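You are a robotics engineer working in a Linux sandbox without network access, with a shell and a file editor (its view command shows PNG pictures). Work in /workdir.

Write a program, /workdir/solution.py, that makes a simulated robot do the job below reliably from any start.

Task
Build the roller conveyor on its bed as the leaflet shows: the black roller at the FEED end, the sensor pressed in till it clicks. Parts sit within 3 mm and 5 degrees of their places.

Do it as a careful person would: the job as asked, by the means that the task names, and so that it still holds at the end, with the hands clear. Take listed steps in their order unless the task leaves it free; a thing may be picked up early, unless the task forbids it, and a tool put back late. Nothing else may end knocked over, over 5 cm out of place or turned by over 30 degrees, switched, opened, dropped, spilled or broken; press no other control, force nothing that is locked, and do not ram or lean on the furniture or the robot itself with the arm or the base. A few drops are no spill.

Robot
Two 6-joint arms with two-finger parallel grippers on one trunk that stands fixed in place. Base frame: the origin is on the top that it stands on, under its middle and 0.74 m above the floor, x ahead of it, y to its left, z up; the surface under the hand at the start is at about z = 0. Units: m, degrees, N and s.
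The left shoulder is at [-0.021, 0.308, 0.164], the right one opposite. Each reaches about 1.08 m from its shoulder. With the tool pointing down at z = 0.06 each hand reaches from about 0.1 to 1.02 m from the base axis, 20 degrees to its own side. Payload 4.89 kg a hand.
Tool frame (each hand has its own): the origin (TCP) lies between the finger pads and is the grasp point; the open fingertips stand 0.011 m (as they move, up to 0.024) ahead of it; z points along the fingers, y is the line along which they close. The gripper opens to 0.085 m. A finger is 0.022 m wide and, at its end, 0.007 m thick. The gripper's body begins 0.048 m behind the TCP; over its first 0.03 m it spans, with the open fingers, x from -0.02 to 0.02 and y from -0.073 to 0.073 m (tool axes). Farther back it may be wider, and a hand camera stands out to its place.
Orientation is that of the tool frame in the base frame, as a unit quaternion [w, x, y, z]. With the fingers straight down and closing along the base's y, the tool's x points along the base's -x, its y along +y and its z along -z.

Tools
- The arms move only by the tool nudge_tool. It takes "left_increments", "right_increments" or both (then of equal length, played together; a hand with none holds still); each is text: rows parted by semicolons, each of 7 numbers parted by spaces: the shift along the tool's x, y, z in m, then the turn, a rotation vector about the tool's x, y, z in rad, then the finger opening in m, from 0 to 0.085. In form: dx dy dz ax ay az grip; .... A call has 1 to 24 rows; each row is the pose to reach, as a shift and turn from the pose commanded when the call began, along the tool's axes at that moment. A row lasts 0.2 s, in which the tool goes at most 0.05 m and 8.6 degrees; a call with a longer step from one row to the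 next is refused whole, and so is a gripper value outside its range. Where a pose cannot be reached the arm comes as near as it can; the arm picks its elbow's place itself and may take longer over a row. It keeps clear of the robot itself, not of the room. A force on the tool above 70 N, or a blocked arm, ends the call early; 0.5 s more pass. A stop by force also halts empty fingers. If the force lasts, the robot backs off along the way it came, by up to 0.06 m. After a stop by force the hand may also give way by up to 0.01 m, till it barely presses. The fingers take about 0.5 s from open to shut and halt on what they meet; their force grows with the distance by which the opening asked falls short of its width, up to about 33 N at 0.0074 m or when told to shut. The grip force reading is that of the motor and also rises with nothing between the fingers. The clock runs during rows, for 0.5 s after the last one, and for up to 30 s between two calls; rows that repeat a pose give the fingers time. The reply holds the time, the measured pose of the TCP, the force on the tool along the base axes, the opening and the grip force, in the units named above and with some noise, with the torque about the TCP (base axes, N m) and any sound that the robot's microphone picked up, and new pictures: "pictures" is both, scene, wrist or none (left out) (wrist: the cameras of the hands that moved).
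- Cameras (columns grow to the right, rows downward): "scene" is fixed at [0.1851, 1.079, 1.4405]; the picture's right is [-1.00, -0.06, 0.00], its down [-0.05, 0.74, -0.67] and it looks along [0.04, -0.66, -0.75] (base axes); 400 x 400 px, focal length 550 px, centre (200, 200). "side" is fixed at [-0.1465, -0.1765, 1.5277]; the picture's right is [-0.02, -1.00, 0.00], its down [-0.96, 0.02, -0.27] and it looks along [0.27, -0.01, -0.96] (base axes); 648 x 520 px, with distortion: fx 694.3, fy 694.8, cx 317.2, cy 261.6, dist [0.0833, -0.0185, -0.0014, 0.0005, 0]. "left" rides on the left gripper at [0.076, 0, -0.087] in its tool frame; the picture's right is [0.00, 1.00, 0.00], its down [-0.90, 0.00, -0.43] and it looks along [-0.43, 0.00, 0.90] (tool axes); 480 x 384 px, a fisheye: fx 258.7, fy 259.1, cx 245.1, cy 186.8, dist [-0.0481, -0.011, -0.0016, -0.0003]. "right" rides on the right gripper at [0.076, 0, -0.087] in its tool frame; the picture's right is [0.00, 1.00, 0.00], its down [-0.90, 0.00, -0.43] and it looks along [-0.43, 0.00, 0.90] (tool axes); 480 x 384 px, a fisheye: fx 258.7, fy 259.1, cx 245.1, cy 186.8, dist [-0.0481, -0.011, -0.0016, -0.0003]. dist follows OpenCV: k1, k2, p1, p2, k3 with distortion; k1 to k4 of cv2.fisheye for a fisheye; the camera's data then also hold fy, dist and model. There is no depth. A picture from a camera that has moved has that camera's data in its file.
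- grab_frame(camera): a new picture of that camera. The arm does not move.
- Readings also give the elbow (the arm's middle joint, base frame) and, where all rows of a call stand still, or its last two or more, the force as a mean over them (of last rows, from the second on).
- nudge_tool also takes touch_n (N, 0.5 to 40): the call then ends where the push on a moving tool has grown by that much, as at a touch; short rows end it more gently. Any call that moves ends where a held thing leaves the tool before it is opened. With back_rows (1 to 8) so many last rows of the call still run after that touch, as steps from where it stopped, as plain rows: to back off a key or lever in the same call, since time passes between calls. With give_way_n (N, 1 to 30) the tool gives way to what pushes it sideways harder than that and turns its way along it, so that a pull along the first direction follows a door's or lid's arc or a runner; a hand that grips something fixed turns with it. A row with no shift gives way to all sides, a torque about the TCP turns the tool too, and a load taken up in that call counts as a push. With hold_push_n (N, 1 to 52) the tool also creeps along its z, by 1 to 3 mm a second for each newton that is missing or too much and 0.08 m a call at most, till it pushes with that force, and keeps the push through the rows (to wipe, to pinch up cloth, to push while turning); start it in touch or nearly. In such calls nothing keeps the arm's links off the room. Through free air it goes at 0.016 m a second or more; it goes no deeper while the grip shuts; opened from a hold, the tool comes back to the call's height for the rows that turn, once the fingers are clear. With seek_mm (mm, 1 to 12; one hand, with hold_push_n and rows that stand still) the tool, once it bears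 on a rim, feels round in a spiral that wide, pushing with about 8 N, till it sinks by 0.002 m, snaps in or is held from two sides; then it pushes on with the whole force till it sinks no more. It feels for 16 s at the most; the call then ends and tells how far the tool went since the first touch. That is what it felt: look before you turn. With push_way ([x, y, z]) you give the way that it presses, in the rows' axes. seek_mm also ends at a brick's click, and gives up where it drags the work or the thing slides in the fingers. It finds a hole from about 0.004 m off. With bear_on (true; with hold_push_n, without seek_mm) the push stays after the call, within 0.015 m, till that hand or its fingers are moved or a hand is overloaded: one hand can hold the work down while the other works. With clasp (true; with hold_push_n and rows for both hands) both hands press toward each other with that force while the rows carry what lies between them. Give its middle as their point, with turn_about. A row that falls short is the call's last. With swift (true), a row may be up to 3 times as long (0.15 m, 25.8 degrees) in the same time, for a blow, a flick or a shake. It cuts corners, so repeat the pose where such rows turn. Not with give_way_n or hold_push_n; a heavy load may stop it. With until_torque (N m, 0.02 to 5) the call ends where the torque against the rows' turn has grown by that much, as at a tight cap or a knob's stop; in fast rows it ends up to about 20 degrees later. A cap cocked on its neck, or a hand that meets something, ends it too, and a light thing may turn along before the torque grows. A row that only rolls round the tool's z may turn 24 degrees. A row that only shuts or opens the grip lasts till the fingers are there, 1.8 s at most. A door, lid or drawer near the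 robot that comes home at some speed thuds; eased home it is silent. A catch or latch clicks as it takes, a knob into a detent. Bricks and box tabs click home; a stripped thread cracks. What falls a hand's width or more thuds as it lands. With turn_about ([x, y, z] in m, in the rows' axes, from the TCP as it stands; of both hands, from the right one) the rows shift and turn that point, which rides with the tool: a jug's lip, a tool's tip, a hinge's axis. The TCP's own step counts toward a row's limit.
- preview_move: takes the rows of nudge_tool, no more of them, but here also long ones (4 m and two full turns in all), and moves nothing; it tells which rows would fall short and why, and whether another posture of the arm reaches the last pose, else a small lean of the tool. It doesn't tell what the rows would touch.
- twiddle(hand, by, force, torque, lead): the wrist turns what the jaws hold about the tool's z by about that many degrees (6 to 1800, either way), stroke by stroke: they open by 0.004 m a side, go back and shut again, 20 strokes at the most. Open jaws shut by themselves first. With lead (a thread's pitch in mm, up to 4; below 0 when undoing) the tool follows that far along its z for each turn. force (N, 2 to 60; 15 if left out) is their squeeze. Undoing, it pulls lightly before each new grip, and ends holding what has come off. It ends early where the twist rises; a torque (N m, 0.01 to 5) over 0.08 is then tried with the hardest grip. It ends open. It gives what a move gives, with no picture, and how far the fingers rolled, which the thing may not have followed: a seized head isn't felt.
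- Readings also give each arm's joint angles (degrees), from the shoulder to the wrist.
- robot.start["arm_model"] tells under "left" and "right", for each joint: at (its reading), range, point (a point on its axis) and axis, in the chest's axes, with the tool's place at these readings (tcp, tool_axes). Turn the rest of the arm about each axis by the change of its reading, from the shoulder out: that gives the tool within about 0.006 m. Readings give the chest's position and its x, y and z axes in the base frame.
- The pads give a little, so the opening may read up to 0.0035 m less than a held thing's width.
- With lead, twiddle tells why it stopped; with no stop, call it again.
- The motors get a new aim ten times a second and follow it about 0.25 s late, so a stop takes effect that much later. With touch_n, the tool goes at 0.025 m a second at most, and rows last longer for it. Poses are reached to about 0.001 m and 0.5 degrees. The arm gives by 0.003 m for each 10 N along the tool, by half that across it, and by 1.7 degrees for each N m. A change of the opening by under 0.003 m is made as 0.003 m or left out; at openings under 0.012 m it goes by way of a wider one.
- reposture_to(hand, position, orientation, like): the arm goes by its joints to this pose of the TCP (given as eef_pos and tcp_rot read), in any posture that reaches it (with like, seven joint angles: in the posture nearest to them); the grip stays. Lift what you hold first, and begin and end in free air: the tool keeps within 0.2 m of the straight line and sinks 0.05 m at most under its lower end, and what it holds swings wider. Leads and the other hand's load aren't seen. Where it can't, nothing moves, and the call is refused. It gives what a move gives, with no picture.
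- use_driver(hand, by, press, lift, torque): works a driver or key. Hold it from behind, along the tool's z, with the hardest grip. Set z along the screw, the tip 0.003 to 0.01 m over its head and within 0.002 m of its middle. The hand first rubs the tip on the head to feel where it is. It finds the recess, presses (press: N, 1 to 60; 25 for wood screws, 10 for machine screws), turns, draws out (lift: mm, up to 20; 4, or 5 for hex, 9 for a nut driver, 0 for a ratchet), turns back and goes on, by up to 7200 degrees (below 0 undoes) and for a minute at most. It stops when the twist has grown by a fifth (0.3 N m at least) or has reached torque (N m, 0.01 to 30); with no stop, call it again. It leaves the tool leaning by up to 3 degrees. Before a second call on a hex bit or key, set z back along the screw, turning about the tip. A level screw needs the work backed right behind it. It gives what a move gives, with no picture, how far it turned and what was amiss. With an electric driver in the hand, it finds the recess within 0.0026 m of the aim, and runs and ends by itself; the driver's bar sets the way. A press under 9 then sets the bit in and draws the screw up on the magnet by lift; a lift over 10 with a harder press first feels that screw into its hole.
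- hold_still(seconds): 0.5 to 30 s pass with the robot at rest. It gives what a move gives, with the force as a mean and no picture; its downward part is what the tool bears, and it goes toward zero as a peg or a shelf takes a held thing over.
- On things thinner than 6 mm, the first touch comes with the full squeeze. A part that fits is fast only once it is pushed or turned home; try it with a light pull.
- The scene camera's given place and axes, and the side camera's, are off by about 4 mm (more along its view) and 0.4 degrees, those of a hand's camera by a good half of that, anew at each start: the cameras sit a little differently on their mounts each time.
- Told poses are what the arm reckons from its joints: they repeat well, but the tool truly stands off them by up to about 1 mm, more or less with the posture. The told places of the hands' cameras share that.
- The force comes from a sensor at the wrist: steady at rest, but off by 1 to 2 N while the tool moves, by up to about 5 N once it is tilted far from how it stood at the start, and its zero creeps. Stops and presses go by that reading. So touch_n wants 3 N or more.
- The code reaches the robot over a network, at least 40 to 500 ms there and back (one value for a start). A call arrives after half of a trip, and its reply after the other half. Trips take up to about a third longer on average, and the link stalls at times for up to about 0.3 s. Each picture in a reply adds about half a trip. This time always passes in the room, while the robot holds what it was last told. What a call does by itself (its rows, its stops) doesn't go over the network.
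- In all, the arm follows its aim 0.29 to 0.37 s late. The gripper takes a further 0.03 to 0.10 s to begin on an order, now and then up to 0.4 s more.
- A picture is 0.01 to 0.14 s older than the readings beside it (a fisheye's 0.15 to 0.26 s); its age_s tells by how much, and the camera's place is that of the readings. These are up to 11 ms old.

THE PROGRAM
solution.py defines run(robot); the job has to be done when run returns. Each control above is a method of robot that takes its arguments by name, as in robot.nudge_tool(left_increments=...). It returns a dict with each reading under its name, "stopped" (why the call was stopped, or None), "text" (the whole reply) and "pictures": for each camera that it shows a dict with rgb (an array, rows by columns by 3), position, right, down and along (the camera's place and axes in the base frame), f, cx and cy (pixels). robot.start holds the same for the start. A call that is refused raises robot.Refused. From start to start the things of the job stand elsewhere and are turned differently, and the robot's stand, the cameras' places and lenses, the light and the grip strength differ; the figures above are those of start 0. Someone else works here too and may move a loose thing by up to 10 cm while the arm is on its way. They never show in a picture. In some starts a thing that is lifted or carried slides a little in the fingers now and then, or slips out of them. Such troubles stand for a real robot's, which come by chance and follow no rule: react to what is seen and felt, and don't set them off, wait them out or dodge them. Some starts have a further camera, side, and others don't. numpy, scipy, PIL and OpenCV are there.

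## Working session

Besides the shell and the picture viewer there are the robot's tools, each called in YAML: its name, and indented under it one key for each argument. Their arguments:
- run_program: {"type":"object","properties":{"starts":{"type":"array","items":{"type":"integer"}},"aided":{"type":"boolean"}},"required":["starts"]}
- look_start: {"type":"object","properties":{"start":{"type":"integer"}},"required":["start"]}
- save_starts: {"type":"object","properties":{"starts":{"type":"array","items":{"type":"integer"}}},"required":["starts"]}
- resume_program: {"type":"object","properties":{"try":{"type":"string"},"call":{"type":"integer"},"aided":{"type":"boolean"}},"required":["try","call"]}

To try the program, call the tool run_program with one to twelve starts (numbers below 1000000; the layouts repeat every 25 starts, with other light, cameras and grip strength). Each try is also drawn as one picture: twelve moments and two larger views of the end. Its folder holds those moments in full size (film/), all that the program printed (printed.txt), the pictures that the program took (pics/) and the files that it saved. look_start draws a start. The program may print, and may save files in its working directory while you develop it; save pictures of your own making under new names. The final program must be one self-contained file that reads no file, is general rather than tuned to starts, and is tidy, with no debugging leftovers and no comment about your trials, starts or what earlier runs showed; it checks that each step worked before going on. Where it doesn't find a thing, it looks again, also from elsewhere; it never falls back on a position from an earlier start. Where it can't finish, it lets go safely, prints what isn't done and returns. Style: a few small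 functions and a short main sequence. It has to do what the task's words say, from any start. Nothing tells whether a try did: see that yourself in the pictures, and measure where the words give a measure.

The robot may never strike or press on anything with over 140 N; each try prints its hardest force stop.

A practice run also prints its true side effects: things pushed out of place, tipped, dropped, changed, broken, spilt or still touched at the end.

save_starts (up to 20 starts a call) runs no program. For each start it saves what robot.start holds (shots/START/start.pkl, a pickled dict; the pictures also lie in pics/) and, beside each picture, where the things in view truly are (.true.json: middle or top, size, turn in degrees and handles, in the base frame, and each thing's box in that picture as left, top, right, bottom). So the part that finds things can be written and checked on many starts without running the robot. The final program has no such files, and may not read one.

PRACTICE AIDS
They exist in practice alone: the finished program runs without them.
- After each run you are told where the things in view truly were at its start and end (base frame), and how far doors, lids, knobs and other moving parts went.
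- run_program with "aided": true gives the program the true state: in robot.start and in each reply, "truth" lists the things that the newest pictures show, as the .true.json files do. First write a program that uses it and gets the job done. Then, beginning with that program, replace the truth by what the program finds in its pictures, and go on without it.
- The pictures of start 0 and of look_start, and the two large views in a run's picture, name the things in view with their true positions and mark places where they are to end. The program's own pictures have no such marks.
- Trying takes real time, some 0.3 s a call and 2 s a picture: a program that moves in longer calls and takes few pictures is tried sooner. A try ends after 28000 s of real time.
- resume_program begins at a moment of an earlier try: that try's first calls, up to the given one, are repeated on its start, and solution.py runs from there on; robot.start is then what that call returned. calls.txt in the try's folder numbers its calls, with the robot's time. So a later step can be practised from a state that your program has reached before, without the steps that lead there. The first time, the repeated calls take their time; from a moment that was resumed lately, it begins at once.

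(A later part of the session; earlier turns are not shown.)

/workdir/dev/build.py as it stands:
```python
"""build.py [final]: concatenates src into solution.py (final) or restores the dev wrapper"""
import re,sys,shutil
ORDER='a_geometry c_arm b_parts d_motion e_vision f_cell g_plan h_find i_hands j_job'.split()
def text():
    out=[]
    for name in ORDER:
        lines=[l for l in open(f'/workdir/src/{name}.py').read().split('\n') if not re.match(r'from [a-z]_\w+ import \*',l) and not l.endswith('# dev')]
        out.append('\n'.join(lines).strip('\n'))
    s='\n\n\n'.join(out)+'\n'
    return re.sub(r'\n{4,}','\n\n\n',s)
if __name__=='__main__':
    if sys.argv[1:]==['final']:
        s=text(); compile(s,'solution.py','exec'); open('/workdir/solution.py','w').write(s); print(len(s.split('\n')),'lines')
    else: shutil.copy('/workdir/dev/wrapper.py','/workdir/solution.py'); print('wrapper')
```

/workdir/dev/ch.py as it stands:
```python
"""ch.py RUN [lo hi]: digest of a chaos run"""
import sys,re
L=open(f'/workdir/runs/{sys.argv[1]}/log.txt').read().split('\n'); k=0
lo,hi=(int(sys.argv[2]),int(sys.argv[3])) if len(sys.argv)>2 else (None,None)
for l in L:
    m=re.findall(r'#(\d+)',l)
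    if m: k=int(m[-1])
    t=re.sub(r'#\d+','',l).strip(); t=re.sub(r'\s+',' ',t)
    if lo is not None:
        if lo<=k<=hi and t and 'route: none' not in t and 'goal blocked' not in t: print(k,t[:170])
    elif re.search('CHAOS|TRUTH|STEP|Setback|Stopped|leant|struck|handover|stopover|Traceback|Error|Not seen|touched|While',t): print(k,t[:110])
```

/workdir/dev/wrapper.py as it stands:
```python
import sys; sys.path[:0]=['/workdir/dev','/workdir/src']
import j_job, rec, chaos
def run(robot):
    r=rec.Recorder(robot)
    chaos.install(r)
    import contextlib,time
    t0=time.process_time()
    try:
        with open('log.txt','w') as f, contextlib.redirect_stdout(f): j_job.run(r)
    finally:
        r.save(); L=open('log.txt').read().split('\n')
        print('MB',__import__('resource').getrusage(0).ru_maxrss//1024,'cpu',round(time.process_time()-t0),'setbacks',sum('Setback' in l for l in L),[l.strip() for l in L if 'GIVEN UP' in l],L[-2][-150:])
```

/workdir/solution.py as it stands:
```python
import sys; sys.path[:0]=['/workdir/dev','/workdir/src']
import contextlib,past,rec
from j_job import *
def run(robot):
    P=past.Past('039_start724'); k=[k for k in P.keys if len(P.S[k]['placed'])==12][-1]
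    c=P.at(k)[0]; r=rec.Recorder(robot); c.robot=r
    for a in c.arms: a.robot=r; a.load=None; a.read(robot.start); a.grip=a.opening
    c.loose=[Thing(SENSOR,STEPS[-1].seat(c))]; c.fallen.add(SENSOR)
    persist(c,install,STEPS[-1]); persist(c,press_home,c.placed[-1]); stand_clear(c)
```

```bash
cd /workdir && cat src/h_find.py src/i_hands.py
```

```text
from g_plan import *


# ---------------------------------------------------------------- finding a loose part

UNSEEN_END = 0.12  # the redness granted to an end of the sensor that no picture shows


def confirm(part, view, screens):
    """Refines a part's pose with one more view; tells whether that view shows it there."""
    seen = refit(part, [view, *part.views], screens, spread=(0.003, 0.003, 0.002, 0.03, 0.03, 0.04))
    seen = refit(seen, [view], screens, LEVEL, reaches=(4, 2, 1.5))
    log("    hover", show(part.pose, seen.pose), f"support {seen.support:.2f}")  # dev
    log(f"    confirm {part.kind.name} support {seen.support:.2f} share {colour_share(seen, [view], screens):.2f}")  # dev
    if seen.support < (0.1 if colour_share(seen, [view], screens) > 0.9 else 0.42):
        return False
    part.pose = seen.pose
    return True


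def laid_flat(part):
    """The part as it would lie on the table, on the face that is most nearly down."""
    axis = np.argmax(np.abs(part.pose[2, :3]))
    face = part.pose[:3, axis] * np.sign(part.pose[2, axis])
    level = Thing(part.kind, twist([*part.middle, *np.cross(face, UP)]) @ shift(*-part.middle) @ part.pose)
    return Thing(part.kind, shift(z=-level.lowest) @ level.pose, flat=True)


def best_lookalike(part, screens):
    """Of the poses that look much like a part's, turned or shifted along it, the one its pictures bear out best."""
    kind, views, middle = part.kind, part.views, shift(*part.kind.core.mean(0))
    starts = [Thing(kind, part.pose @ middle @ twin @ inverse(middle)) for twin in kind.lookalikes]
    if kind in ON_BARE_TABLE and part.lowest < 0.008:
        starts += [laid_flat(start) for start in [part, *starts]]
    fits = [part] + [refit(start, views, screens, spread=(0.005, 0.005, 0.003, 0.04, 0.04, 0.3),
                           reaches=(10, 8, 6, 4, 3, 2, 1.5, 1.5)) for start in starts]
    fits = [refit(Thing(kind, fit.pose @ shift(x * MM), flat=fit.flat), views, screens, reaches=(3, 2, 1.5, 1.5))
            for fit in fits for x in range(-12, 13, 2)]
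    best = max(fits, key=lambda fit: fit.support + 0.18 * fit.flat)
    log("    lookalikes", show(part.pose, best.pose), f"{part.support:.2f} {best.support:.2f}", best.flat)  # dev
    return best


def on_the_conveyor(cell, kind, views):
    """Guesses for a grey part that fell on the conveyor: a roller across the frames, the sensor cocked in its socket."""
    if kind.solids is ROLLER_SHAPE:
        poses = [shift(x * MM, 0, 0.065) @ turn("z", 90) for x in range(-110, 111, 10)]
    else:
        poses = [shift(0.04, 0, 0.138) @ turn(axis, tilt) for axis in "xy" for tilt in (-20, 0, 20) if kind is SENSOR]
    return [Thing(kind, cell.bed.pose @ pose, 0.4, views) for pose in poses]


def look_round(cell, guess, distance):
    """The parts of a guess's kind that new pictures from that distance show; the sure and near ones first."""
    kind, spot, reach = guess.kind, guess.middle, 0.2 + distance / 3
    views = cell.look_at(spot, distance=distance, along=guess.pose[:3, 0])
    parts, heights, hunches = [part for part in cell.parts(guess) if part.kind is not SENSOR], [], []
    if kind in cell.fallen:
        heights = np.arange(0, 0.14 if kind is SENSOR else 0.08, 0.013)
        hunches = [hunch for hunch in on_the_conveyor(cell, kind, views) if np.linalg.norm(hunch.middle - spot) < reach]
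    found = find(kind, 2, views, cell.table_area(spot, reach), parts, cell.tent(), heights, hunches)
    found = [part for part in found if part.support > 0.55 or sunk_in(cell.refuted, part) < 0.3]
    log("    look", kind.name, np.round(spot, 3), round(distance, 2), len(views),  # dev
        [(np.round(part.middle, 3).tolist(), round(float(part.support), 2)) for part in found])  # dev
    return sorted(found, key=lambda part: np.linalg.norm(part.middle - spot) / 2 - min(part.support, 0.6))


def inspect(cell, guess):
    """Measures a part from close by, and follows it up if it has moved. None if it is gone."""
    for _ in range(3):
        found = look_round(cell, guess, 0.11 + guess.kind.length / 3)
        if found and np.linalg.norm(found[0].middle - guess.middle) < 0.045:
            cell.note([part for part in found[1:] if part.support > 0.55])
            return best_lookalike(found[0], cell.things(guess))
        cell.refuted += guess.solids
        if not any(part.support > 0.55 for part in found) and guess in cell.loose:
            found = look_round(cell, guess, 0.3) or found
        if not found:
            return None
        guess.pose = found[0].pose
    return None


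def redness(pose, view):
    """How much redder than the rest of the sensor's top face its middle looks, or None where the view hides it."""
    points = apply(pose, np.mgrid[-6:7:2, -6:7:2, 15:16].reshape(3, -1).T * MM)
    pixels = view.pixels(points)
    if unit(view.pose[:3, 3] - points.mean(0)) @ pose[:3, 2] < 0.3 or sample(view.clear, pixels).min() < 1:
        return None
    red, green, _ = (sample(view.image, pixels) / view.arm.white).T
    return np.ptp(np.percentile(green / (red + 0.01), (10, 90)))


def find_dot(cell, sensor):
    """Turns the sensor's pose so that its z axis points to the end with the red dot; tells whether there is one."""
    ends, reds = [sensor.pose, sensor.pose @ turn("x", 180)], []
    for end in ends:
        if end[2, 2] > -0.5 and all(redness(end, view) is None for view in sensor.views):
            sensor.views = sensor.views + cell.look_at(sensor.middle, 1, facing=[unit(end[:3, 2] + 1.2 * UP)])
        seen = [red for red in (redness(end, view) for view in sensor.views) if red is not None]
        reds.append(max(seen, default=UNSEEN_END))
        log("    dot", seen)  # dev
        if reds[-1] > 0.25:
            break
    sensor.pose = ends[np.argmax(reds)]
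    return max(reds) >= UNSEEN_END and reds != [UNSEEN_END] * 2


def sightings(cell, kind):
    """Where parts of a kind were last seen, and then, if none of those remains, where a search shows them."""
    last_seen = [part for part in cell.loose if part.kind is kind]
    start, (x0, x1, y0, y1) = (last_seen or [cell.bed])[0].middle, cell.table_area()
    yield from last_seen
    spots = itertools.product(np.linspace(x0 + 0.15, x1 - 0.17, 3), np.linspace(y0 + 0.17, y1 - 0.1, 6), [0])
    for spot in sorted(spots, key=lambda spot: np.linalg.norm(spot - start)):
        if not any(part.kind is kind for part in cell.loose):
            guess = Thing(kind, shift(*spot + cell.random.uniform(-0.06, 0.06, 3) * [1, 1, 0]))
            yield from look_round(cell, guess, cell.random.uniform(0.2, 0.3))


def measured(cell, guess):
    """A loose part as new pictures show it, which takes the guess's place among the known ones; or None."""
    part = inspect(cell, guess)
    cell.loose = [other for other in cell.loose if other is not guess]
    if part and part.kind is SENSOR and not find_dot(cell, part):
        cell.refuted += part.solids
        return None
    if part:
        cell.loose = [part] + [other for other in cell.loose if sunk_in(part.solids, other) < 0.3]
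    return part


def loose_parts(cell, kind):
    """The loose parts of a kind, each freshly measured."""
    return filter(None, (measured(cell, guess) for guess in sightings(cell, kind)))
from h_find import *


# ---------------------------------------------------------------- picking and seating

BITE = 0.003  # the fingers go at least this far past the middle of a part, unless they touch something
BETWEEN_PADS = blocks((-10, 10, 0, 0, -12, 22)).skin(0.003)[0]
# How a load may have moved between the pads: millimetres aside and down, and degrees about the closing axis.
SLIGHT_MOVES = list(itertools.product([0], range(-3, 43, 3), (0, -3, 3)))
ALL_MOVES = list(itertools.product((0, -5, 5), range(-12, 37, 4), range(-56, 57, 7)))


def fall_angle(tool):
    """Degrees, about the closing axis, from the fingers' direction to the way a load would slide."""
    return np.degrees(np.arctan2(-tool[2, 0], -tool[2, 2]))


def fit_load(load, views, axes, move=(0, 0, 0), reaches=(4, 3, 2, 1.5)):
    """The load, in the tool's axes, fitted to views after a move in some axes; the first view is the hand's own."""
    rest = shift(move[0] * MM, 0, move[1] * MM) @ turn("y", move[2]) @ inverse(axes) @ load.pose
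    aside, down, pitch = (0.0004, 0.001, 0.01) if len(views) == 1 else (0.002, 0.002, 0.04)
    state, support, evidence = fit_edges(
        load.kind, views, lambda state, view: inverse(view.pose) @ views[0].tool @ axes @ twist(state) @ rest,
        (aside, 0.0004, down, 0.005, pitch, 0.008), reaches=reaches)
    return Thing(load.kind, axes @ twist(state) @ rest, support, views, evidence)


def locate_load(load, views, moves):
    """Where some views show the load in the fingers; the less change that takes, the likelier."""
    tool = views[0].tool
    pinch = np.average(BETWEEN_PADS, axis=0, weights=np.maximum(-load.solids.distance(BETWEEN_PADS), 1e-9))
    falls = [fall_angle(tool)]
    falls += [fall for fall in (fall_angle(last.tool) for last in load.views[:1]) if abs(fall - falls[0]) > 20]
    frames = [shift(*pinch) @ turn("y", fall) for fall in falls]

    def merit(entry):
        axes, fit = entry
        slide = offset(axes, fit.pose @ inverse(load.pose) @ axes)
        doubt = (0.06 * ramp(np.linalg.norm(slide[:3]), 0.0005, 0.003) + 0.1 * ramp(-slide[2], 0.001, 0.004)
                 + 0.15 * ramp(abs(slide[4]), 0.01, 0.05)) / len(views)
        share = colour_share(Thing(load.kind, tool @ fit.pose), views) if load.kind.colour in HUES else 1
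        pinched = fit.solids.distance(BETWEEN_PADS).min() < 0.001
        return (fit.evidence + 50) * (fit.support + 1) * (1 - doubt) * share ** 2 * pinched

    fits = [(axes, fit_load(load, views, axes, move, (5, 3, 2))) for axes in frames for move in moves]
    fits = [(axes, fit_load(fit, views, axes, reaches=(3, 2, 1.5))) for axes, fit in sorted(fits, key=merit)[-6:]]
    best = max((frames[0], fit_load(load, views, frames[0])), *fits, key=merit)[1]
    log("    in hand", show(shift(*pinch), best.pose @ inverse(load.pose) @ shift(*pinch)),  # dev
        f"support {best.support:.2f} evidence {best.evidence:.0f} views {len(views)}")  # dev
    return best


def measure_load(cell, arm):
    """Measures the load with the hand's own camera, and notes whether that leaves any doubt.

    The fingers hide so much of the sensor that this one view can only tell whether it has slid far.
    """
    before, arm.load = arm.load, locate_load(arm.load, [cell.snap(arm)], SLIGHT_MOVES)
    arm.unsure |= arm.load.support < 0.4 or np.linalg.norm(arm.load.middle - before.middle) > 0.004
    if arm.load.support < 0.4 or before.kind is SENSOR:
        arm.load.pose = before.pose


def check_load(cell, arm):
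    """Measures the load; if it has slid or is hard to make out, the other hand looks at it from the side."""
    measure_load(cell, arm)
    if arm.unsure:
        heading, sides = arm.other.parked, unit(np.outer((1, -1), arm.pose[:3, 1]) + 0.6 * UP)
        looks = (cell.look_at(apply(arm.pose, arm.load.middle) - 0.02 * UP, 1, distance, facing=sides)
                 for distance in (0.15, 0.21, 0.28))
        views = next(filter(None, looks), [])
        cell.park(arm.other, heading)
        if views:
            arm.load = locate_load(arm.load, arm.load.views + views, ALL_MOVES)
            arm.unsure = arm.load.support < 0.4


def grip(cell, part, transfer):
    """From just short of the part: checks that it is still there, and closes the fingers on it."""
    arm = transfer.arm
    if not confirm(part, cell.snap(arm), cell.things(part)):
        cell.refuted += part.solids
        raise Setback(f"the {part.kind.name} is no longer where it was seen")
    grasp = part.pose @ transfer.grasp
    goal = grasp @ shift(z=max(BITE - transfer.depth, 0))
    bumps = Solids()
    if arm.glide(grasp @ shift(z=-0.03), touch_n=6) or arm.glide(goal, stride=0.005, touch_n=6):
        bumps = under_fingertips(transfer.opening).at(arm.pose)
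        log("    touched", show(grasp, arm.pose), arm.force, transfer.depth)  # dev
        arm.glide(arm.pose @ shift(z=fingertip(transfer.opening) - fingertip(transfer.width) - 0.0002))
    if offset(arm.pose, grasp)[2] < transfer.depth + 0.001:
        arm.set_grip(0)
    log("    grip", arm.opening, show(grasp, arm.pose), arm.force)  # dev
    if not transfer.width - 0.004 < arm.opening < transfer.width + 0.002:
        let_go(arm, transfer.opening)
        cell.fallen.add(part.kind)
        cell.refuted += part.solids
        cell.bumps += bumps
        cell.loose.sort(key=lambda other: other is part)
        raise Setback(f"the fingers did not get hold of the {part.kind.name}")
    miss = offset(arm.pose, grasp)
    arm.load, arm.held = Thing(part.kind, shift(miss[0], 0, miss[2]) @ inverse(transfer.grasp)), arm.opening
    arm.origin, arm.unsure = [(arm.pose, part)], False


def approach(cell, part, transfer):
    """Brings the open hand to just short of its grasp; tells whether there was a way."""
    grasp = part.pose @ transfer.grasp
    transfer.arm.set_grip(transfer.opening)
    return cell.go(transfer.arm, grasp @ shift(z=-STANDOFF), then=[grasp])


def fetch(cell, part, transfer):
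    """Takes up a loose part and measures it in the fingers; tells whether there was a way to it."""
    arm = transfer.arm
    log(f"  {arm.side} lean {lean(part.pose @ transfer.grasp):.0f}", transfer.opening, transfer.release, transfer.park,  # dev
        np.round(transfer.grasp[:3, 3], 3))  # dev
    if not cell.park(arm.other, transfer.park) or not approach(cell, part, transfer):
        return False
    grip(cell, part, transfer)
    cell.loose.remove(part)
    for hand in cell.arms:
        hand.sounds.clear()
    arm.glide(shift(z=part.kind.entry + HEADROOM + LIFT) @ arm.pose, stride=0.008)
    measure_load(cell, arm)
    return True


def let_go(arm, opening):
    arm.load = None
    arm.set_grip(opening)
    arm.glide(arm.pose @ shift(z=-STANDOFF), stride=0.015)


def hand_over(cell, give, take, pose):
    """Carries the load to a pose in the air, where the other hand takes it."""
    giver, taker = give.arm, take.arm
    if not cell.go(giver, pose @ inverse(giver.load.pose)):
        raise Setback("there is no way to the handover")
    measure_load(cell, giver)
    part = Thing(giver.load.kind, giver.pose @ giver.load.pose, views=giver.load.views)
    if not approach(cell, part, take):
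        raise Setback("the other hand finds no way to the handover")
    grip(cell, part, take)
    taker.origin = []
    let_go(giver, give.opening)
    cell.park(giver, take.park)
    measure_load(cell, taker)


def hover(cell, arm, goal):
    """Carries the load to just above where a tool pose would put it; tells whether there was a way, and room."""
    posture = arm.solve(goal)
    if posture is None or arm.gaps([posture], cell.obstacles(), arm.opening)[1].min() < -0.004:
        log("    no room at the goal")  # dev
        return False
    return cell.go(arm, shift(z=arm.load.kind.entry + HEADROOM + SLIDE) @ goal, then=[goal])


def lower(arm, goal):
    """Lowers the load until it bears, feeling round if that is on a rim; tells whether it got into its seat."""
    entry = arm.load.kind.entry
    bears = (arm.glide(shift(z=entry + 0.004) @ goal, stride=0.004, touch_n=6)
             or arm.glide(shift(z=-0.012) @ goal, stride=0.002, touch_n=6))
    log("    lowered", np.round((arm.pose[:3, 3] - goal[:3, 3]) * 1000, 1), arm.force)  # dev
    if arm.pose[2, 3] > goal[2, 3] + 0.003:
        arm.press(10)
        log("    pressed", np.round((arm.pose[:3, 3] - goal[:3, 3]) * 1000, 1), arm.force)  # dev
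    if goal[2, 3] + 0.65 * entry < arm.pose[2, 3] < goal[2, 3] + entry + 0.004:
        arm.press(10, seek_mm=4)
        log("    sought", np.round((arm.pose[:3, 3] - goal[:3, 3]) * 1000, 1), arm.force, pose_error(arm.pose, goal)[1])  # dev
    return bears and arm.pose[2, 3] < goal[2, 3] + 0.65 * entry


def realign(cell, views, screens=Solids()):
    """Corrects the pose of the bed, with all that stands on it, from some views."""
    things = [cell.bed, *cell.placed]
    screens = screens + joined(part.solids for part in cell.loose)
    seen = refit(Thing(Group(things), np.eye(4)), views, screens, LEVEL, reaches=(6, 4, 3, 2, 1.5))
    log("    bed", show(cell.bed.pose, seen.pose @ cell.bed.pose), f"{seen.support:.2f}")  # dev
    if seen.support > 0.55:
        for thing in things:
            thing.pose = seen.pose @ thing.pose


def seat_load(cell, step, arm, twin):
    """Carries the load to its seat and sets it in; tells whether it was felt to go all the way down."""
    def goal():
        return step.seat(cell) @ twin @ inverse(arm.load.pose)

    for _ in range(4):
        if not hover(cell, arm, goal()):
            break
        check_load(cell, arm)
        realign(cell, arm.load.views[:1], arm.load.solids.at(arm.pose))
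        if arm.load.support < 0.2 or not hover(cell, arm, goal()):
            break
        above = arm.pose[2, 3]
        if lower(arm, goal()):
            return arm.pose[2, 3] < goal()[2, 3] + 0.003
        arm.unsure = True
        arm.glide(shift(z=above - arm.pose[2, 3]) @ arm.pose, stride=0.006)
    raise Setback(f"the {step.kind.name} does not go into its seat")


def put_down(cell, arm, places):
    """Sets the load down at the first of some places in reach, each a tool pose over a floor height, or else here."""
    kind = arm.load.kind

    def goal(tool, floor):
        return shift(z=floor - Thing(kind, tool @ arm.load.pose).lowest) @ tool

    place = next((place for place in places if hover(cell, arm, goal(*place))), None) or (arm.pose, 0)
    lower(arm, goal(*place))
    cell.fallen.add(kind)
    cell.loose.insert(0, Thing(kind, arm.pose @ arm.load.pose))
    let_go(arm, arm.held + 0.012)


def is_at(cell, part, views):
    """Whether the views show a part within tolerance of its pose; it takes two to tell its height."""
    give = 1 if len(views) == 1 else 3
    seen = refit(part, views, cell.things(part), (0.0015, 0.0015, 0.001 * give, 0.01 * give, 0.01 * give, 0.01))
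    error = np.linalg.norm(apply(seen.pose, part.kind.core) - apply(part.pose, part.kind.core), axis=1).max()
    log("    placed", part.kind.name, show(part.pose, seen.pose), f"{error * 1000:.1f} support {seen.support:.2f}")  # dev
    return seen.support > 0.55 and error < 0.0035


def check_seated(cell, step, arm, twin, felt_down):
    """Looks at a part that was let go of; it counts as placed only if it is seen in its seat."""
    part = Thing(step.kind, step.seat(cell) @ twin)
    for glance in (True, False) if felt_down else (False,):
        views = [cell.snap(arm)] if glance else cell.look_at(part.middle, distance=0.16, along=part.pose[:3, 0])
        realign(cell, views, part.solids)
        part.pose = step.seat(cell) @ twin
        if is_at(cell, part, views):
            cell.settle(refit(part, views, cell.things(), np.divide(LEVEL, 3), reaches=(3, 2, 1.5)))
            return
    cell.loose.insert(0, part)
    cell.fallen.add(step.kind)
    raise Setback(f"the {step.kind.name} is not in its seat")


def press_home(cell, sensor):
    """Bears on the sensor's top with closed fingers, harder and harder, until it clicks."""
    top = shift(*apply(sensor.pose, (0, 0, 0.015)))
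    tools = [(arm, top @ turn("z", heading_of(sensor.pose) + yaw) @ turn("y", 180) @ shift(z=-fingertip(0)))
             for arm in cell.arms for yaw in (0, 90, 180, 270)]
    tools = [(arm, tool) for arm, tool in tools if arm.solve(tool) is not None]
    for arm, tool in sorted(tools, key=lambda entry: strain(entry[0].solve(entry[1]))):
        cell.park(arm.other)
        if cell.go(arm, shift(z=0.03) @ tool, then=[tool]):
            arm.set_grip(0)
            arm.glide(shift(z=-0.004) @ tool, stride=0.003, touch_n=5)
            for force in 15, 22, 29, 36, 43:
                if not cell.clicked():
                    arm.press(force)
            arm.glide(shift(z=STANDOFF) @ tool, stride=0.008)
            break
    if not cell.clicked():
        raise Setback("the sensor has not clicked")
```

```bash
cd /workdir && cat src/j_job.py dev/t79.py dev/t80.py
```

```text
from i_hands import *


# ---------------------------------------------------------------- the job

ATTEMPTS = 16


@dataclass
class Step:
    """A part and its seat: a place on the bed, or on the parts that some earlier steps set."""
    kind: Kind
    place: np.ndarray
    on: tuple = ()

    def seat(self, cell):
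        drifts = [cell.placed[index].middle - Thing(STEPS[index].kind, cell.bed.pose @ STEPS[index].place).middle
                  for index in self.on]
        return shift(*np.mean(drifts or [np.zeros(3)], axis=0)) @ cell.bed.pose @ self.place


STEPS = ([Step(FRAME, shift(0, y, 0.012)) for y in (0.04, -0.04)]
         + [Step(BLACK_ROLLER if x == NOTCHES[0] else SILVER_ROLLER, shift(x * MM, 0, 0.051) @ turn("z", 90), (0, 1))
            for x in NOTCHES]
         + [Step(RAIL, shift(0, y, 0.062), (index,)) for index, y in enumerate((0.04, -0.04))]
         + [Step(END_STOP, shift(0.145, 0, 0.012)), Step(ARCH, shift(0.04, 0, 0.012)),
            Step(SENSOR, shift(0.04, 0, 0.135), (11,))])


def deliver(cell, step, transfer):
    felt_down = seat_load(cell, step, transfer.arm, transfer.twin)
    let_go(transfer.arm, transfer.release)
    check_seated(cell, step, transfer.arm, transfer.twin, felt_down)


def has_landed(cell, step, part):
    """Whether a part lies in its seat already, as after a slip just above it."""
    for twin in step.kind.twins:
        seated = Thing(step.kind, step.seat(cell) @ twin)
        if seated.solids.distance(apply(part.pose, step.kind.core)).max() < 0.001:
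            cell.loose.remove(part)
            cell.settle(seated)
            return True
    return False


def set_aside(cell, part, places):
    """Moves a part to the first of some places on the table that there is a way to, which ends the attempt."""
    for place in places:
        for transfer in ways(cell, part, place, []):
            log("  set aside", part.kind.name, np.round(place[:3, 3], 2), round(place[2, 2], 1))  # dev
            if fetch(cell, part, transfer):
                put_down(cell, transfer.arm, [(place @ transfer.twin @ inverse(transfer.arm.load.pose), 0)])
                cell.start_afresh()
                raise Setback(f"the {part.kind.name} had to be set aside first")


def make_room(cell, part):
    """Takes away the nearest loose part that may be keeping the fingers from another."""
    gaps = {other: other.solids.distance(apply(part.pose, part.kind.core)).min() for other in cell.loose}
    for other in sorted(gaps, key=gaps.get):
        if other is not part and gaps[other] < 0.07 and (other := measured(cell, other)):
            set_aside(cell, other, stands(cell, other, other.kind.rests))


def install(cell, step):
    """One attempt to bring a part to its seat: directly, or turned over by way of the other hand or the table."""
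    for part in loose_parts(cell, step.kind):
        seat = step.seat(cell)
        if has_landed(cell, step, part):
            return None
        for transfer in ways(cell, part, seat, cell.tried):
            if fetch(cell, part, transfer):
                return deliver(cell, step, transfer)
        if step.kind in (FRAME, RAIL):
            for give, take, pose in handovers(cell, part, seat):
                log("  handover", np.round(pose[:3, 3], 2), np.round(take.grasp[:3, 3], 3))  # dev
                if fetch(cell, part, give):
                    hand_over(cell, give, take, pose)
                    return deliver(cell, step, take)
        else:
            set_aside(cell, part, stopovers(cell, part, seat))
    cell.start_afresh()
    for part in [part for part in cell.loose if part.kind is step.kind]:
        make_room(cell, part)
    raise Setback(f"no {step.kind.name} can be taken to its seat")


def dropped(cell, part):
    """The part where it would land if it fell straight down."""
    obstacles = cell.obstacles()
    while not sunk_in(obstacles, part):
        part.pose = shift(z=-0.004) @ part.pose
    return part


def retreats(cell, arm):
    """Where a load may be left: as it lay before, or as the hand stood there, or else on the bare table."""
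    for tool, before in arm.origin:
        yield before.pose @ inverse(arm.load.pose), before.lowest
        yield tool, before.lowest
    part = Thing(arm.load.kind, arm.pose @ arm.load.pose)
    yield from ((shift(*spot - part.middle) @ arm.pose, 0) for spot in cell.free_spots(part))


def recover(cell):
    """Empties the hands after a setback; a part that fell will be looked for under the hand."""
    for arm in cell.arms:
        try:
            if arm.load and not arm.lost_load:
                put_down(cell, arm, retreats(cell, arm))
        except Setback as setback:
            print(f"Setback: {setback}.")
        if arm.lost_load:
            cell.loose.insert(0, dropped(cell, Thing(arm.load.kind, arm.pose @ arm.load.pose)))
            cell.fallen.add(arm.load.kind)
            cell.tried.clear()
            let_go(arm, arm.held + 0.012)


def persist(cell, action, *arguments):
    """Tries an action again after each setback, a few times."""
    cell.start_afresh()
    for attempt in range(ATTEMPTS):
        try:
            return action(cell, *arguments)
        except Setback as setback:
            print(f"Setback: {setback}.")
            recover(cell)
            if attempt == ATTEMPTS - 1 or any(arm.load for arm in cell.arms):
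                raise


def misplaced(cell):
    """The names of the parts that a last look does not show in their seats."""
    doubtful = list(cell.placed)
    for x in -0.08, 0.08, 0:
        if doubtful:
            views = cell.look_at(apply(cell.bed.pose, (x, 0, 0.05)), distance=0.22)
            realign(cell, views)
            doubtful = [part for part in doubtful if not is_at(cell, part, views)]
    return [part.kind.name for part in doubtful]


def stand_clear(cell):
    """Puts down whatever is still held, and takes both hands away from the work."""
    for action, *arguments in (recover,), *((Cell.park, arm) for arm in cell.arms):
        try:
            action(cell, *arguments)
        except (Setback, cell.robot.Refused) as trouble:
            print(f"While standing clear: {trouble}.")


def undone(cell):
    """What is left of the job."""
    parts = [f"the {step.kind.name}" for step in STEPS[len(cell.placed):]]
    return parts + ([] if cell.clicked() else ["the sensor's click"]) + ["the last look"]


def run(robot):
    cell = Cell(robot)
    try:
        cell.explore()
        log([(t.kind.name, np.round(t.middle, 3).tolist(), round(float(t.support), 2)) for t in cell.loose])  # dev
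        for step in STEPS:
            log(step.kind.name)  # dev
            persist(cell, install, step)
        persist(cell, press_home, cell.placed[-1])
        wrong = misplaced(cell)
        print(f"Not seen in place: {', '.join(wrong)}." if wrong else "The conveyor is built; the sensor has clicked.")
    except (Setback, robot.Refused) as trouble:
        print(f"Stopped: {trouble}. Not done: {', '.join(undone(cell))}.")
    stand_clear(cell)
"""share of fallen poses round the conveyor for which install finds a way"""
from past import *
import time,io,contextlib
from scipy.optimize import linprog
def rest(cell,kind,rest_pose,x,y,yaw):
    """lowest pose (height, two tilts) on the obstacles"""
    obs=cell.obstacles(); pose=cell.bed.pose@shift(x,y)@turn('z',yaw)@rest_pose; t=Thing(kind,pose); pose=shift(*(apply(cell.bed.pose,(x,y,0))-t.middle)[:2])@pose
    pts=kind.solids.shell(0.005)
    for it in range(2):
        w=apply(pose,pts); mid=apply(pose,kind.core.mean(0)); zs=np.arange(0.13,-0.002,-0.001)
        col=obs.distance(np.concatenate([np.repeat(w[:,None,:2],len(zs),1),np.broadcast_to(zs[None,:,None],(len(w),len(zs),1))],2))<0
        floor=zs[col.argmax(1)]+0.001; d=w-mid
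        r=linprog([1,0,0],A_ub=-np.c_[np.ones(len(w)),d[:,1],-d[:,0]],b_ub=w[:,2]-floor,bounds=[(None,None),(-.35,.35),(-.35,.35)])
        pose=twist([*(mid+[0,0,r.x[0]]),r.x[1],r.x[2],0])@shift(*-mid)@pose
    return Thing(kind,pose) if abs(r.x[1:]).max()<0.1 and not sunk_in(obs,Thing(kind,pose)) else None
def solvable(c,part,step):
    seat=step.seat(c); c.start_afresh(); c.loose=[part]
    if any(ways(c,part,seat,[])): return 'direct'
    if part.kind in (FRAME,RAIL): return 'hand' if any(handovers(c,part,seat)) else 'grip' if can_be_gripped(c,part) else 'NO'
    return 'stop' if any(any(ways(c,part,p,[])) for p in stopovers(c,part,seat)) else 'grip' if can_be_gripped(c,part) else 'NO'
def cell_for(P,n):
    k=[k for k in P.keys if len(P.S[k]['placed'])==n][-1]; c=P.at(k)[0]
    for a in c.arms: a.load=None; a.pose=a.tool(park_posture(a,HOME))
    c.bare_spots=[c.bed.middle*[1,1,0]+[x,y,0] for x,y in ((0.05,-0.3),(0.16,-0.16),(0.05,0.4),(-0.08,-0.28),(0.16,0.16))]; return c
if __name__=='__main__':
    import collections; rng=np.random.default_rng(int(sys.argv[2])); bad=[]
    for run in sys.argv[1].split(','):
        P=Past(run)
        for n in map(int,sys.argv[3].split(',')):
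            c=cell_for(P,n); step=STEPS[n]; kind=step.kind; tally=collections.Counter(); t=time.time()
            while sum(tally.values())<int(sys.argv[4]):
                c.loose=[]; rests=[r[0] for r in kind.rests[kind not in (RAIL,):]] or [kind.rests[0][0]]
                r=rests[rng.integers(len(rests))]; r=turn('x',180*rng.integers(2))@r
                yaw=rng.normal()*15+90*(kind.solids is ROLLER_SHAPE or kind is ARCH)+180*rng.integers(2) if kind.length>0.05 and kind is not END_STOP else rng.uniform(0,360)
                home=step.place[:2,3]; part=rest(c,kind,r,home[0]+rng.normal()*0.04,home[1]+rng.normal()*0.045,yaw)
                if part is None: continue
                with contextlib.redirect_stdout(io.StringIO()): res=solvable(c,part,step)
                tally[res]+=1
                if res in ('NO','grip'): bad.append((run,n,part.pose,res))
            print(run,n,kind.name,dict(tally),round(time.time()-t),flush=True)
    pickle.dump(bad,open(f'bad{sys.argv[2]}.pkl','wb'))
from t79 import *
COL={'blue':(60,80,255),'yellow':(240,220,40),'red':(255,40,40),'orange':(255,140,0),'black':(70,70,70),'silver':(190,190,190),'white':(255,255,255)}
def draw(c,part,label,W=400):
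    im=np.full((300,W,3),110,np.uint8); inv=inverse(c.bed.pose); P=[]
    for t in [c.bed,*c.placed,part]:
        p=apply(inv,t.solids.shell(0.0012)); col=(255,0,255) if t is part else COL[t.kind.colour]
        P.append(np.c_[p,np.tile(col,(len(p),1))])
    P=np.concatenate(P)
    for key,uv in ((P[:,2],np.c_[W/2+P[:,0]*1000,100-P[:,1]*900]),(-P[:,0],np.c_[W/2-P[:,1]*900,298-P[:,2]*750])):
        o=np.argsort(key); u=np.clip(uv[o].astype(int),0,[W-1,299]); im[u[:,1],u[:,0]]=P[o,3:]*np.clip(0.6+P[o,2:3]*5,0,1)
    cv2.putText(im,label,(4,14),0,0.45,(255,255,0),1); return im
if __name__=='__main__':
    bad=[b for f in sys.argv[1:] for b in pickle.load(open(f,'rb'))]; Ps={}; ims=[]
    for i,(run,n,pose,res) in enumerate(bad):
        P=Ps.get(run) or Ps.setdefault(run,Past(run)); c=cell_for(P,n); ims.append(draw(c,Thing(STEPS[n].kind,pose),f'{i} {STEPS[n].kind.name} {res}'))
    sheet(ims[:12],3)
```

```bash
cd /workdir && python dev/build.py && python dev/ch.py 039_start716 | tail -40 | cut -c1-220; ls dev/bad*.pkl bad*.pkl 2>/dev/null; cat dev/mkresume.py
```

```text
wrapper
81 STEP DONE side frame calls 26 drops 0
96 Setback: the side frame slipped out of the fingers.
112 handover [ 0.36 -0.3 0.11] [-0.04 0. 0.055]
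137 Setback: the side frame slipped out of the fingers.
153 Setback: no side frame can be taken to its seat.
159 Setback: no side frame can be taken to its seat.
165 Setback: no side frame can be taken to its seat.
171 Setback: no side frame can be taken to its seat.
177 Setback: no side frame can be taken to its seat.
183 Setback: no side frame can be taken to its seat.
189 Setback: no side frame can be taken to its seat.
195 Setback: no side frame can be taken to its seat.
201 Setback: no side frame can be taken to its seat.
207 Setback: no side frame can be taken to its seat.
213 Setback: no side frame can be taken to its seat.
219 Setback: no side frame can be taken to its seat.
225 Setback: no side frame can be taken to its seat.
231 Setback: no side frame can be taken to its seat.
231 Stopped: no side frame can be taken to its seat. Not done: the side frame, the black roller, the silver roller
dev/bad0.pkl
dev/bad1.pkl
"""mkresume.py RUN K CALL NSTEPS ...: set up solution.py to resume at call CALL with the state of snap K"""
import sys,json,pickle,shutil
a=sys.argv[1:]; out=[]
for i in range(0,len(a),4):
    run,k,call,n=a[i],*map(int,a[i+1:i+4]); calls=pickle.load(open(f'/workdir/runs/{run}/rec.pkl','rb'))[1]
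    out.append([run,k,call,n,[c[2]['time_s'] for c in calls[:call] if not isinstance(c[2],str) and 'time_s' in c[2]][-1]])
json.dump(out,open('/workdir/dev/resume.json','w')); print(out); shutil.copy('/workdir/dev/rewrap.py','/workdir/solution.py')
```

```bash
cd /workdir && cat src/e_vision.py
```

```text
from b_parts import *
from d_motion import *


# ---------------------------------------------------------------- seeing

FIXED = [1e-6] * 6                                 # spreads for a fit that only checks a pose,
LEVEL = (0.0015, 0.0015, 1e-4, 5e-4, 5e-4, 0.005)  # and for one that may shift it a little over the table


def ramp(values, low, high):
    return np.clip((values - low) / (high - low), 0, 1)


class View:
    """A picture from a hand camera, with the pixels that the robot covers marked."""

    def __init__(self, picture, arm, blockers):
        self.arm, self.tool = arm, arm.pose
        self.centre = np.array([picture["cx"], picture["cy"]])
        self.focal = np.array([picture["f"], picture["fy"]])
        self.lens = np.r_[picture["dist"][3::-1], 1]
        self.image = cv2.GaussianBlur(picture["rgb"].astype(np.float32), (0, 0), 0.7)
        self.clear = self.uncovered(blockers)
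        self.evidence = {}

    @property
    def pose(self):
        return self.tool @ self.arm.mount @ self.arm.camera_error

    def uncovered(self, blockers):
        height, width = self.image.shape[:2]
        flat = (np.mgrid[1.5:height:4, 1.5:width:4][::-1].reshape(2, -1).T - self.centre) / self.focal
        table = np.linspace(0, 1.4, 50)
        angle = np.interp(np.hypot(*flat.T), table * np.polyval(self.lens, table ** 2), table)
        rays = np.c_[unit(flat) * np.sin(angle)[:, None], np.cos(angle)] @ self.pose[:3, :3].T
        eye = self.pose[:3, 3]
        ends = eye + rays * (eye[2] - 0.02) / np.maximum(-rays[:, 2:], 0.2)
        apart = [Solids(*solid) for solid in blockers if Solids(*solid).distance(eye) > 0.005]
        clear = (angle < 0.98) & ~joined(apart).hides(eye, ends)
        clear = cv2.erode(np.float32(clear).reshape(height // 4, -1), np.ones((3, 3)))
        return cv2.resize(clear, (width, height), interpolation=cv2.INTER_NEAREST)

    def project(self, points):
        """Pixels of points given in the camera's axes."""
        radius = np.hypot(points[..., 0], points[..., 1]) + 1e-9
        angle = np.minimum(np.arctan2(radius, points[..., 2]), 1.4)
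        scale = angle * np.polyval(self.lens, angle ** 2) / radius
        return points[..., :2] * scale[..., None] * self.focal + self.centre

    def pixels(self, points):
        return self.project(apply(inverse(self.pose), points))

    def shows(self, colour):
        """For each pixel, from 0 to 1, how much it looks like a part of that colour."""
        if colour not in self.evidence:
            image = np.minimum(self.image / self.arm.white, 255 / self.arm.white.max())
            dimness = max(0.78 / np.median(image[self.clear > 0]), 1) if self.clear.any() else 1
            glare = ramp(self.image.max(2), 205, 235)
            self.evidence[colour] = np.float32(colour_evidence(image * dimness, glare, colour))
        return self.evidence[colour]


def sample(image, pixels):
    """Image values at a list or a table of pixels; zero outside."""
    if pixels.size == 0:
        return np.zeros(pixels.shape[:-1] + image.shape[2:])
    values = cv2.remap(image, np.float32(pixels if pixels.ndim == 3 else pixels[None]), None, cv2.INTER_LINEAR)
    return values if pixels.ndim == 3 else values[0]


# A colour's hue, the range round that and its least saturation: as a rule, and in glare.
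HUES = {"blue": ((229, 14, 0.3), (224, 19, 0.2)), "yellow": ((49, 7, 0.4), (53, 11, 0.15)),
        "orange": ((19, 7, 0.48), (23, 11, 0.46)), "red": ((0, 7, 0.3), (0, 7, 0.2))}


def colour_evidence(image, glare, colour):
    hue, saturation, value = cv2.split(cv2.cvtColor(np.float32(image), cv2.COLOR_RGB2HSV))
    if colour in HUES:
        middle, width, palest = (usual + glare * (glaring - usual) for usual, glaring in zip(*HUES[colour]))
        off = np.abs((hue - middle + 180) % 360 - 180)
        return ramp(off, width + 4, width) * ramp(saturation, palest, palest + 0.12)
    grey = ramp(saturation, 0.35, 0.15)
    return {"black": ramp(value, 0.6, 0.35) * ramp(saturation, 0.45, 0.25),
            "vivid": cv2.dilate(ramp(saturation, 0.56, 0.62), np.ones((7, 7))),
            "silver": grey * ramp(np.log(value + 0.01), -1.0, 0.7),
            "white": grey * ramp(np.log(value + 0.01), -0.4, 0.5),
            "ink": ramp(np.log(image.min(2) + 0.01), 0, -1.4)}[colour]


def find_edges(view, pixels, normals, reach, shiny):
    """How far along each normal the likeliest edge lies, and its contrast.

    On a shiny part hue counts most, and a faint step in brightness nearly as much as the edge of a highlight.
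    """
    steps = np.arange(-reach - 1.5, reach + 1.51, 0.5)
    profile = sample(view.image, pixels[:, None] + steps[:, None] * normals[:, None])
    change = (profile[:, 2:] - profile[:, :-2]) / np.sqrt(profile[:, 1:-1].sum(2, keepdims=True) + 30)
    slope = contrast = np.linalg.norm(change, axis=2)
    if shiny:
        grey, hue = 3 ** 0.5 * np.abs(change.mean(2)), 2.5 * 3 ** 0.5 * change.std(2)
        slope, contrast = np.hypot(hue, grey), np.hypot(hue, 0.6 * np.tanh(2.5 * grey))
    before, peak, after = slope[:, :-2], slope[:, 1:-1], slope[:, 2:]
    steps, contrast = steps[2:-2], contrast[:, 1:-1] * (peak >= before) * (peak > after)
    best = np.arange(len(pixels)), np.argmax(np.minimum(contrast, 1.5) * np.exp(-(steps / reach) ** 2), axis=1)
    bend = np.minimum(before[best] - 2 * peak[best] + after[best], -1e-6)
    return steps[best[1]] + np.clip(0.25 * (before[best] - after[best]) / bend, -0.5, 0.5), contrast[best]


def visible_edges(kind, view, in_camera, screens):
    """The edge points of a part that a view shows, and the piece of edge that each stands for."""
    eye = inverse(in_camera)[:3, 3]
    points, ways = kind.outline(eye)
    seen = sample(view.clear, view.project(apply(in_camera, points))) > 0.99
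    seen &= np.abs(np.sum(unit(points - eye) * unit(ways), axis=1)) < 0.97
    points, ways = points[seen], ways[seen]
    screens = screens.at(inverse(view.pose @ in_camera)) + kind.solids + (kind.marks or Solids())
    seen = ~screens.hides(eye, points)
    return points[seen], ways[seen]


def fit_edges(kind, views, in_camera, spread, screens=Solids(), reaches=(6, 4, 3, 2, 1.5, 1.5)):
    """Finds the parameters for which in_camera(parameters, view) lays the part's edges on the pictures'.

    The parameters start at zero, give or take the spread. Returns them; the share of edges found, in which
    the few across a long part count as much as the many along it; and the pixels of edge found, less those missed.
    """
    state, spread, shiny = np.zeros(len(spread)), np.asarray(spread), kind is SILVER_ROLLER
    for stage, reach in enumerate(reaches):
        if stage % 3 == 0:
            edges = [visible_edges(kind, view, in_camera(state, view), screens) for view in views]
        rows = []
        for view, (points, ways) in zip(views, edges):
            if len(points) > 5:
                pose = in_camera(state, view)
                pixels = view.project(apply(pose, points))
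                tangents = (view.project(apply(pose, points + ways * 0.05)) - pixels) / 0.05
                normals = unit(tangents)[:, ::-1] * [1, -1]
                moved = np.array([apply(in_camera(state + step, view), points) for step in np.diag(spread) * 0.01])
                rows.append((np.sum((view.project(moved) - pixels) * normals, axis=2).T * 100,
                             *find_edges(view, pixels, normals, reach, shiny),
                             np.abs(unit(ways)[:, 0]) < 0.5, np.linalg.norm(tangents, axis=1)))
        if sum(len(row[0]) for row in rows) < 20:
            return state, 0.0, 0.0
        slopes, misses, contrasts, across, lengths = map(np.concatenate, zip(*rows))
        step = np.zeros(len(state))
        for _ in range(4):
            weights = ramp(contrasts, 0.15, 0.8) / (1 + ((misses - slopes @ step) / (0.3 * reach)) ** 2) / reach ** 2
            step = np.linalg.solve(slopes.T * weights @ slopes + np.eye(len(state)),
                                   slopes.T * weights @ misses - state / spread)
        state = state + step * spread
    misses, sharp = np.abs(misses - slopes @ step), ramp(contrasts, 0.15, 0.45)
    found = (misses < 1) * sharp
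    shares = [(found[group].sum() + found.mean()) / (group.sum() + 1) for group in (across, ~across)]
    fit_edges.last = misses, sharp, contrasts, lengths, across  # dev
    return state, np.sqrt(np.prod(shares)), lengths @ (sharp / (1 + (misses / 0.7) ** 2) - 0.3)


@dataclass(eq=False)
class Thing:
    """A part, or a fixture, where it was last seen."""
    kind: Kind
    pose: np.ndarray
    support: float = 0.0            # the share of its edges that the pictures bore out
    views: list = field(default_factory=list)
    evidence: float = 0.0           # and how many pixels of edge speak for it
    flat: bool = False              # whether it is known to lie flat on the table

    @property
    def solids(self):
        return (self.kind.solids + (self.kind.marks or Solids())).at(self.pose)

    @property
    def middle(self):
        return apply(self.pose, self.kind.core.mean(0))

    @property
    def lowest(self):
        return apply(self.pose, self.kind.core)[:, 2].min() - 1.5 * MM

    @property
    def footing(self):
        """The holder that it must be lying on, if it is off the table."""
        return blocks((-60, 60, -60, 60, -10, min(self.lowest, HOLDER_HEIGHT) / MM - 1)).at(shift(*self.middle[:2]))


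class Group:
    """Things that are fitted together, as one rigid part."""
    marks = None

    def __init__(self, things):
        self.things = things
        self.solids = joined(thing.solids for thing in things)
        self.core = np.array([thing.middle for thing in things])

    def outline(self, eye):
        lines = [(thing.pose, *thing.kind.outline(apply(inverse(thing.pose), eye))) for thing in self.things]
        return (np.concatenate([apply(pose, points) for pose, points, _ in lines]),
                np.concatenate([ways @ pose[:3, :3].T for pose, _, ways in lines]))


def plan_view(views, colour, points):
    """A colour's evidence on a level grid, averaged over the views that see each point."""
    total, weights = np.full(points.shape[:2], 0.002), np.full(points.shape[:2], 0.01)
    for view in views:
        pixels, eye = view.pixels(points), view.pose[:3, 3]
        seen, evidence = sample(view.clear, pixels), sample(view.shows(colour), pixels)
        if colour in GREYS:
            seen *= 1 - sample(view.shows("vivid"), pixels)
            disc = cv2.getStructuringElement(cv2.MORPH_ELLIPSE, (13, 13))
            evidence = np.clip(3 * cv2.morphologyEx(np.maximum(evidence, seen < 0.9), cv2.MORPH_TOPHAT, disc), 0, 1)
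        weight = seen * (eye[2] / np.linalg.norm(points - eye, axis=2)) ** 4 / eye[2]
        total += weight * evidence
        weights += weight
    return np.float32(total / weights)


def candidates(kind, views, area, lifts):
    """Guesses within an area (x0, x1, y0, y1), so high off the table, where templates match; the best first."""
    y, x = np.mgrid[area[2]:area[3]:CELL, area[0]:area[1]:CELL]
    found = []
    for (rest, templates), lift in itertools.product(kind.templates, lifts):
        plans = {height: plan_view(views, kind.colour, np.stack([x, y, np.full_like(x, height + lift)], -1))
                 for height in templates}
        size = len(next(iter(templates.values())))
        symmetric = all(np.allclose(t, t[::-1, ::-1], atol=1e-5) for t in templates.values())
        yaws = np.arange(-110, -69, 4) if kind is LEAFLET else np.arange(0, 180 if symmetric else 360, 270 / size)
        best, best_yaw = np.zeros(x.shape, np.float32), np.zeros(x.shape)
        for yaw in yaws:
            spin = cv2.getRotationMatrix2D((size // 2, size // 2), -yaw, 1)
            match = sum(cv2.filter2D(plans[height], -1, cv2.warpAffine(template, spin, (size, size)),
                                     borderType=cv2.BORDER_REPLICATE) for height, template in templates.items())
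            best_yaw[match > best] = yaw
            best = np.maximum(best, match)
        peaks = (best == cv2.dilate(best, np.ones((11, 11)))) & (best > 0.08)
        found += [Thing(kind, shift(x[k], y[k], lift) @ turn("z", best_yaw[k]) @ rest, best[k])
                  for k in zip(*np.nonzero(peaks))]
    for guess in sorted(found, key=lambda guess: -guess.support):
        guess.views = nearest_views(views, guess.middle, 8)
        yield guess


def refit(thing, views, screens=Solids(), spread=(0.005, 0.005, 0.003, 0.04, 0.04, 0.08), **options):
    """The thing with its pose fitted to the views."""
    pivot = shift(*thing.middle)
    rest = inverse(pivot) @ thing.pose
    state, support, evidence = fit_edges(
        thing.kind, views, lambda state, view: inverse(view.pose) @ pivot @ twist(state) @ rest,
        np.where([0, 0, *[thing.flat] * 3, 0], 1e-6, spread), screens, **options)
    return Thing(thing.kind, pivot @ twist(state) @ rest, support, views, evidence, thing.flat)


def in_sight(thing, view, screens):
    """The pixels of those points on a thing that a view shows."""
    points = apply(thing.pose, thing.kind.core)
    pixels = view.pixels(points)
    return pixels[(sample(view.clear, pixels) > 0.99) & ~screens.hides(view.pose[:3, 3], points)]


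def colour_share(thing, views, screens=Solids()):
    """How much of the thing's visible surface has its colour."""
    values = np.concatenate([sample(view.shows(thing.kind.colour), in_sight(thing, view, screens)) for view in views]
                            or [[]])
    return values.sum() / (len(values) + 5)


def credit(thing, parts, screens):
    """From 0 to 1, how far a fit can be trusted: two views must show the thing, and not the parts it would hide."""
    sizes = sorted([0, 0] + [len(in_sight(thing, view, screens)) for view in thing.views])
    near, against = [part for part in parts if part.solids.distance(thing.middle) < 0.08], 0
    if near:
        behind = refit(Thing(Group(near), np.eye(4)), thing.views, spread=LEVEL, reaches=(4, 2, 1.5))
        bare, covered = (refit(behind, thing.views, cover, FIXED, reaches=(1.5,)).evidence
                         for cover in (Solids(), thing.solids.grown(0.0015)))
        against = max(bare - covered, 0)
    return (ramp(sizes[-2] / len(thing.kind.core), -0.3, 0.45).clip(0.6)
            * ramp(thing.evidence - against, 0, 0.6 * abs(thing.evidence) + 15))


def nearest_views(views, point, count):
    """The closest views that have a clear sight of the point's surroundings."""
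    around = point + 0.03 * np.array([[0, 0, 0], [1, 0, 0], [-1, 0, 0], [0, 1, 0], [0, -1, 0]])
    views = [view for view in views if sample(view.clear, view.pixels(around)).mean() > 0.3]
    return sorted(views, key=lambda view: np.linalg.norm(view.pose[:3, 3] - point))[:count]


def looks_bare(views, spot):
    """Whether the table round a spot is all of one colour."""
    patches = (sample(view.image, view.pixels(spot + level_grid(0.05, 0))) for view in nearest_views(views, spot, 4))
    return any(np.log(patch + 10).std(axis=(0, 1)).max() < 0.06 for patch in patches)


def fit_askew(guess, views, screens):
    """The best fit of a thing that may lean on something, from starts that are tilted along it and across it."""
    points = apply(guess.pose, guess.kind.core) - guess.middle
    along = np.linalg.svd(points[:, :2], full_matrices=False)[2][0]
    axes = shift(*guess.middle) @ turn("z", np.degrees(np.arctan2(along[1], along[0])))
    starts = [axes @ turn("y", pitch) @ turn("x", roll) @ inverse(axes) @ guess.pose
              for pitch in (0, -8, 8, -18, 18) for roll in ((0, -22, 22) if guess.kind.edges[0].size else (0,))]
    fits = [refit(Thing(guess.kind, pose), views, screens, (0.008, 0.008, 0.008, 0.1, 0.1, 0.1),
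                  reaches=(12, 9, 7, 5, 3, 2, 1.5)) for pose in starts]
    return max(fits, key=lambda fit: fit.support + colour_share(fit, views, screens) / 2 - 10 * max(-fit.lowest, 0))


def sunk_in(solids, thing):
    """How much of a thing lies inside some solids."""
    return np.mean(solids.distance(apply(thing.pose, thing.kind.core)) < 0)


def is_new(thing, known, kin):
    """Whether it lies outside the known solids, and not in each view right in front of a part of its kind."""
    points = apply(thing.pose, thing.kind.core)
    eyes = [view.pose[:3, 3] for view in thing.views]
    return sunk_in(known, thing) < 0.15 and any(kin.hides(eye, eye + 3 * (points - eye)).mean() < 0.7 for eye in eyes)


def is_borne(thing, props, slack):
    """Whether it lies as low as on a holder, or else on one of the props, give or take a slack."""
    under = apply(thing.pose, thing.kind.core) - 0.005 * UP
    return thing.lowest < HOLDER_HEIGHT + slack or props.distance(under).min() < slack


def find(kind, count, views, area, parts=(), barred=Solids(), heights=(), hunches=()):
    """Up to so many things of a kind, the surest first, apart from some known parts and barred solids.

    Fallen things may lie askew and on those parts, at some heights. Hunches are further guesses to try.
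    """
    props, kin = joined(part.solids for part in parts), joined(part.solids for part in parts if part.kind is kind)
    known, found, things = props + barred, [], []

    def possible(thing, slack):
        return is_borne(thing, props, slack) and is_new(thing, known, kin.grown(MM))

    def guesses(lifts, spare):
        return itertools.islice((guess for guess in candidates(kind, views, area, lifts) if possible(guess, 0.012)),
                                count * len(kind.templates) + spare)

    fits = [(guess, refit(guess, guess.views, known)) for guess in guesses([0], 4)]
    fits += [(guess, refit(guess, views, known, reaches=(9, 6, 4, 3, 2, 1.5))) for guess in hunches]
    fits += [(guess, fit_askew(guess, guess.views, known)) for guess in guesses(heights, 6)]
    for guess, thing in fits:
        share = colour_share(thing, thing.views, known)
        if thing.support > kind.least_support and share > kind.least_share and possible(thing, 0.003):
            thing.support *= 1 if kind.marks or kind.colour in HUES else credit(thing, parts, known)
            found.append((thing.support + (guess.support if kind.colour in GREYS else share), thing))
    for _, thing in sorted(found, key=lambda entry: -entry[0]):
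        if thing.support > kind.least_support and not sunk_in(joined(other.solids for other in things), thing):
            things.append(thing)
    return things[:count]
```

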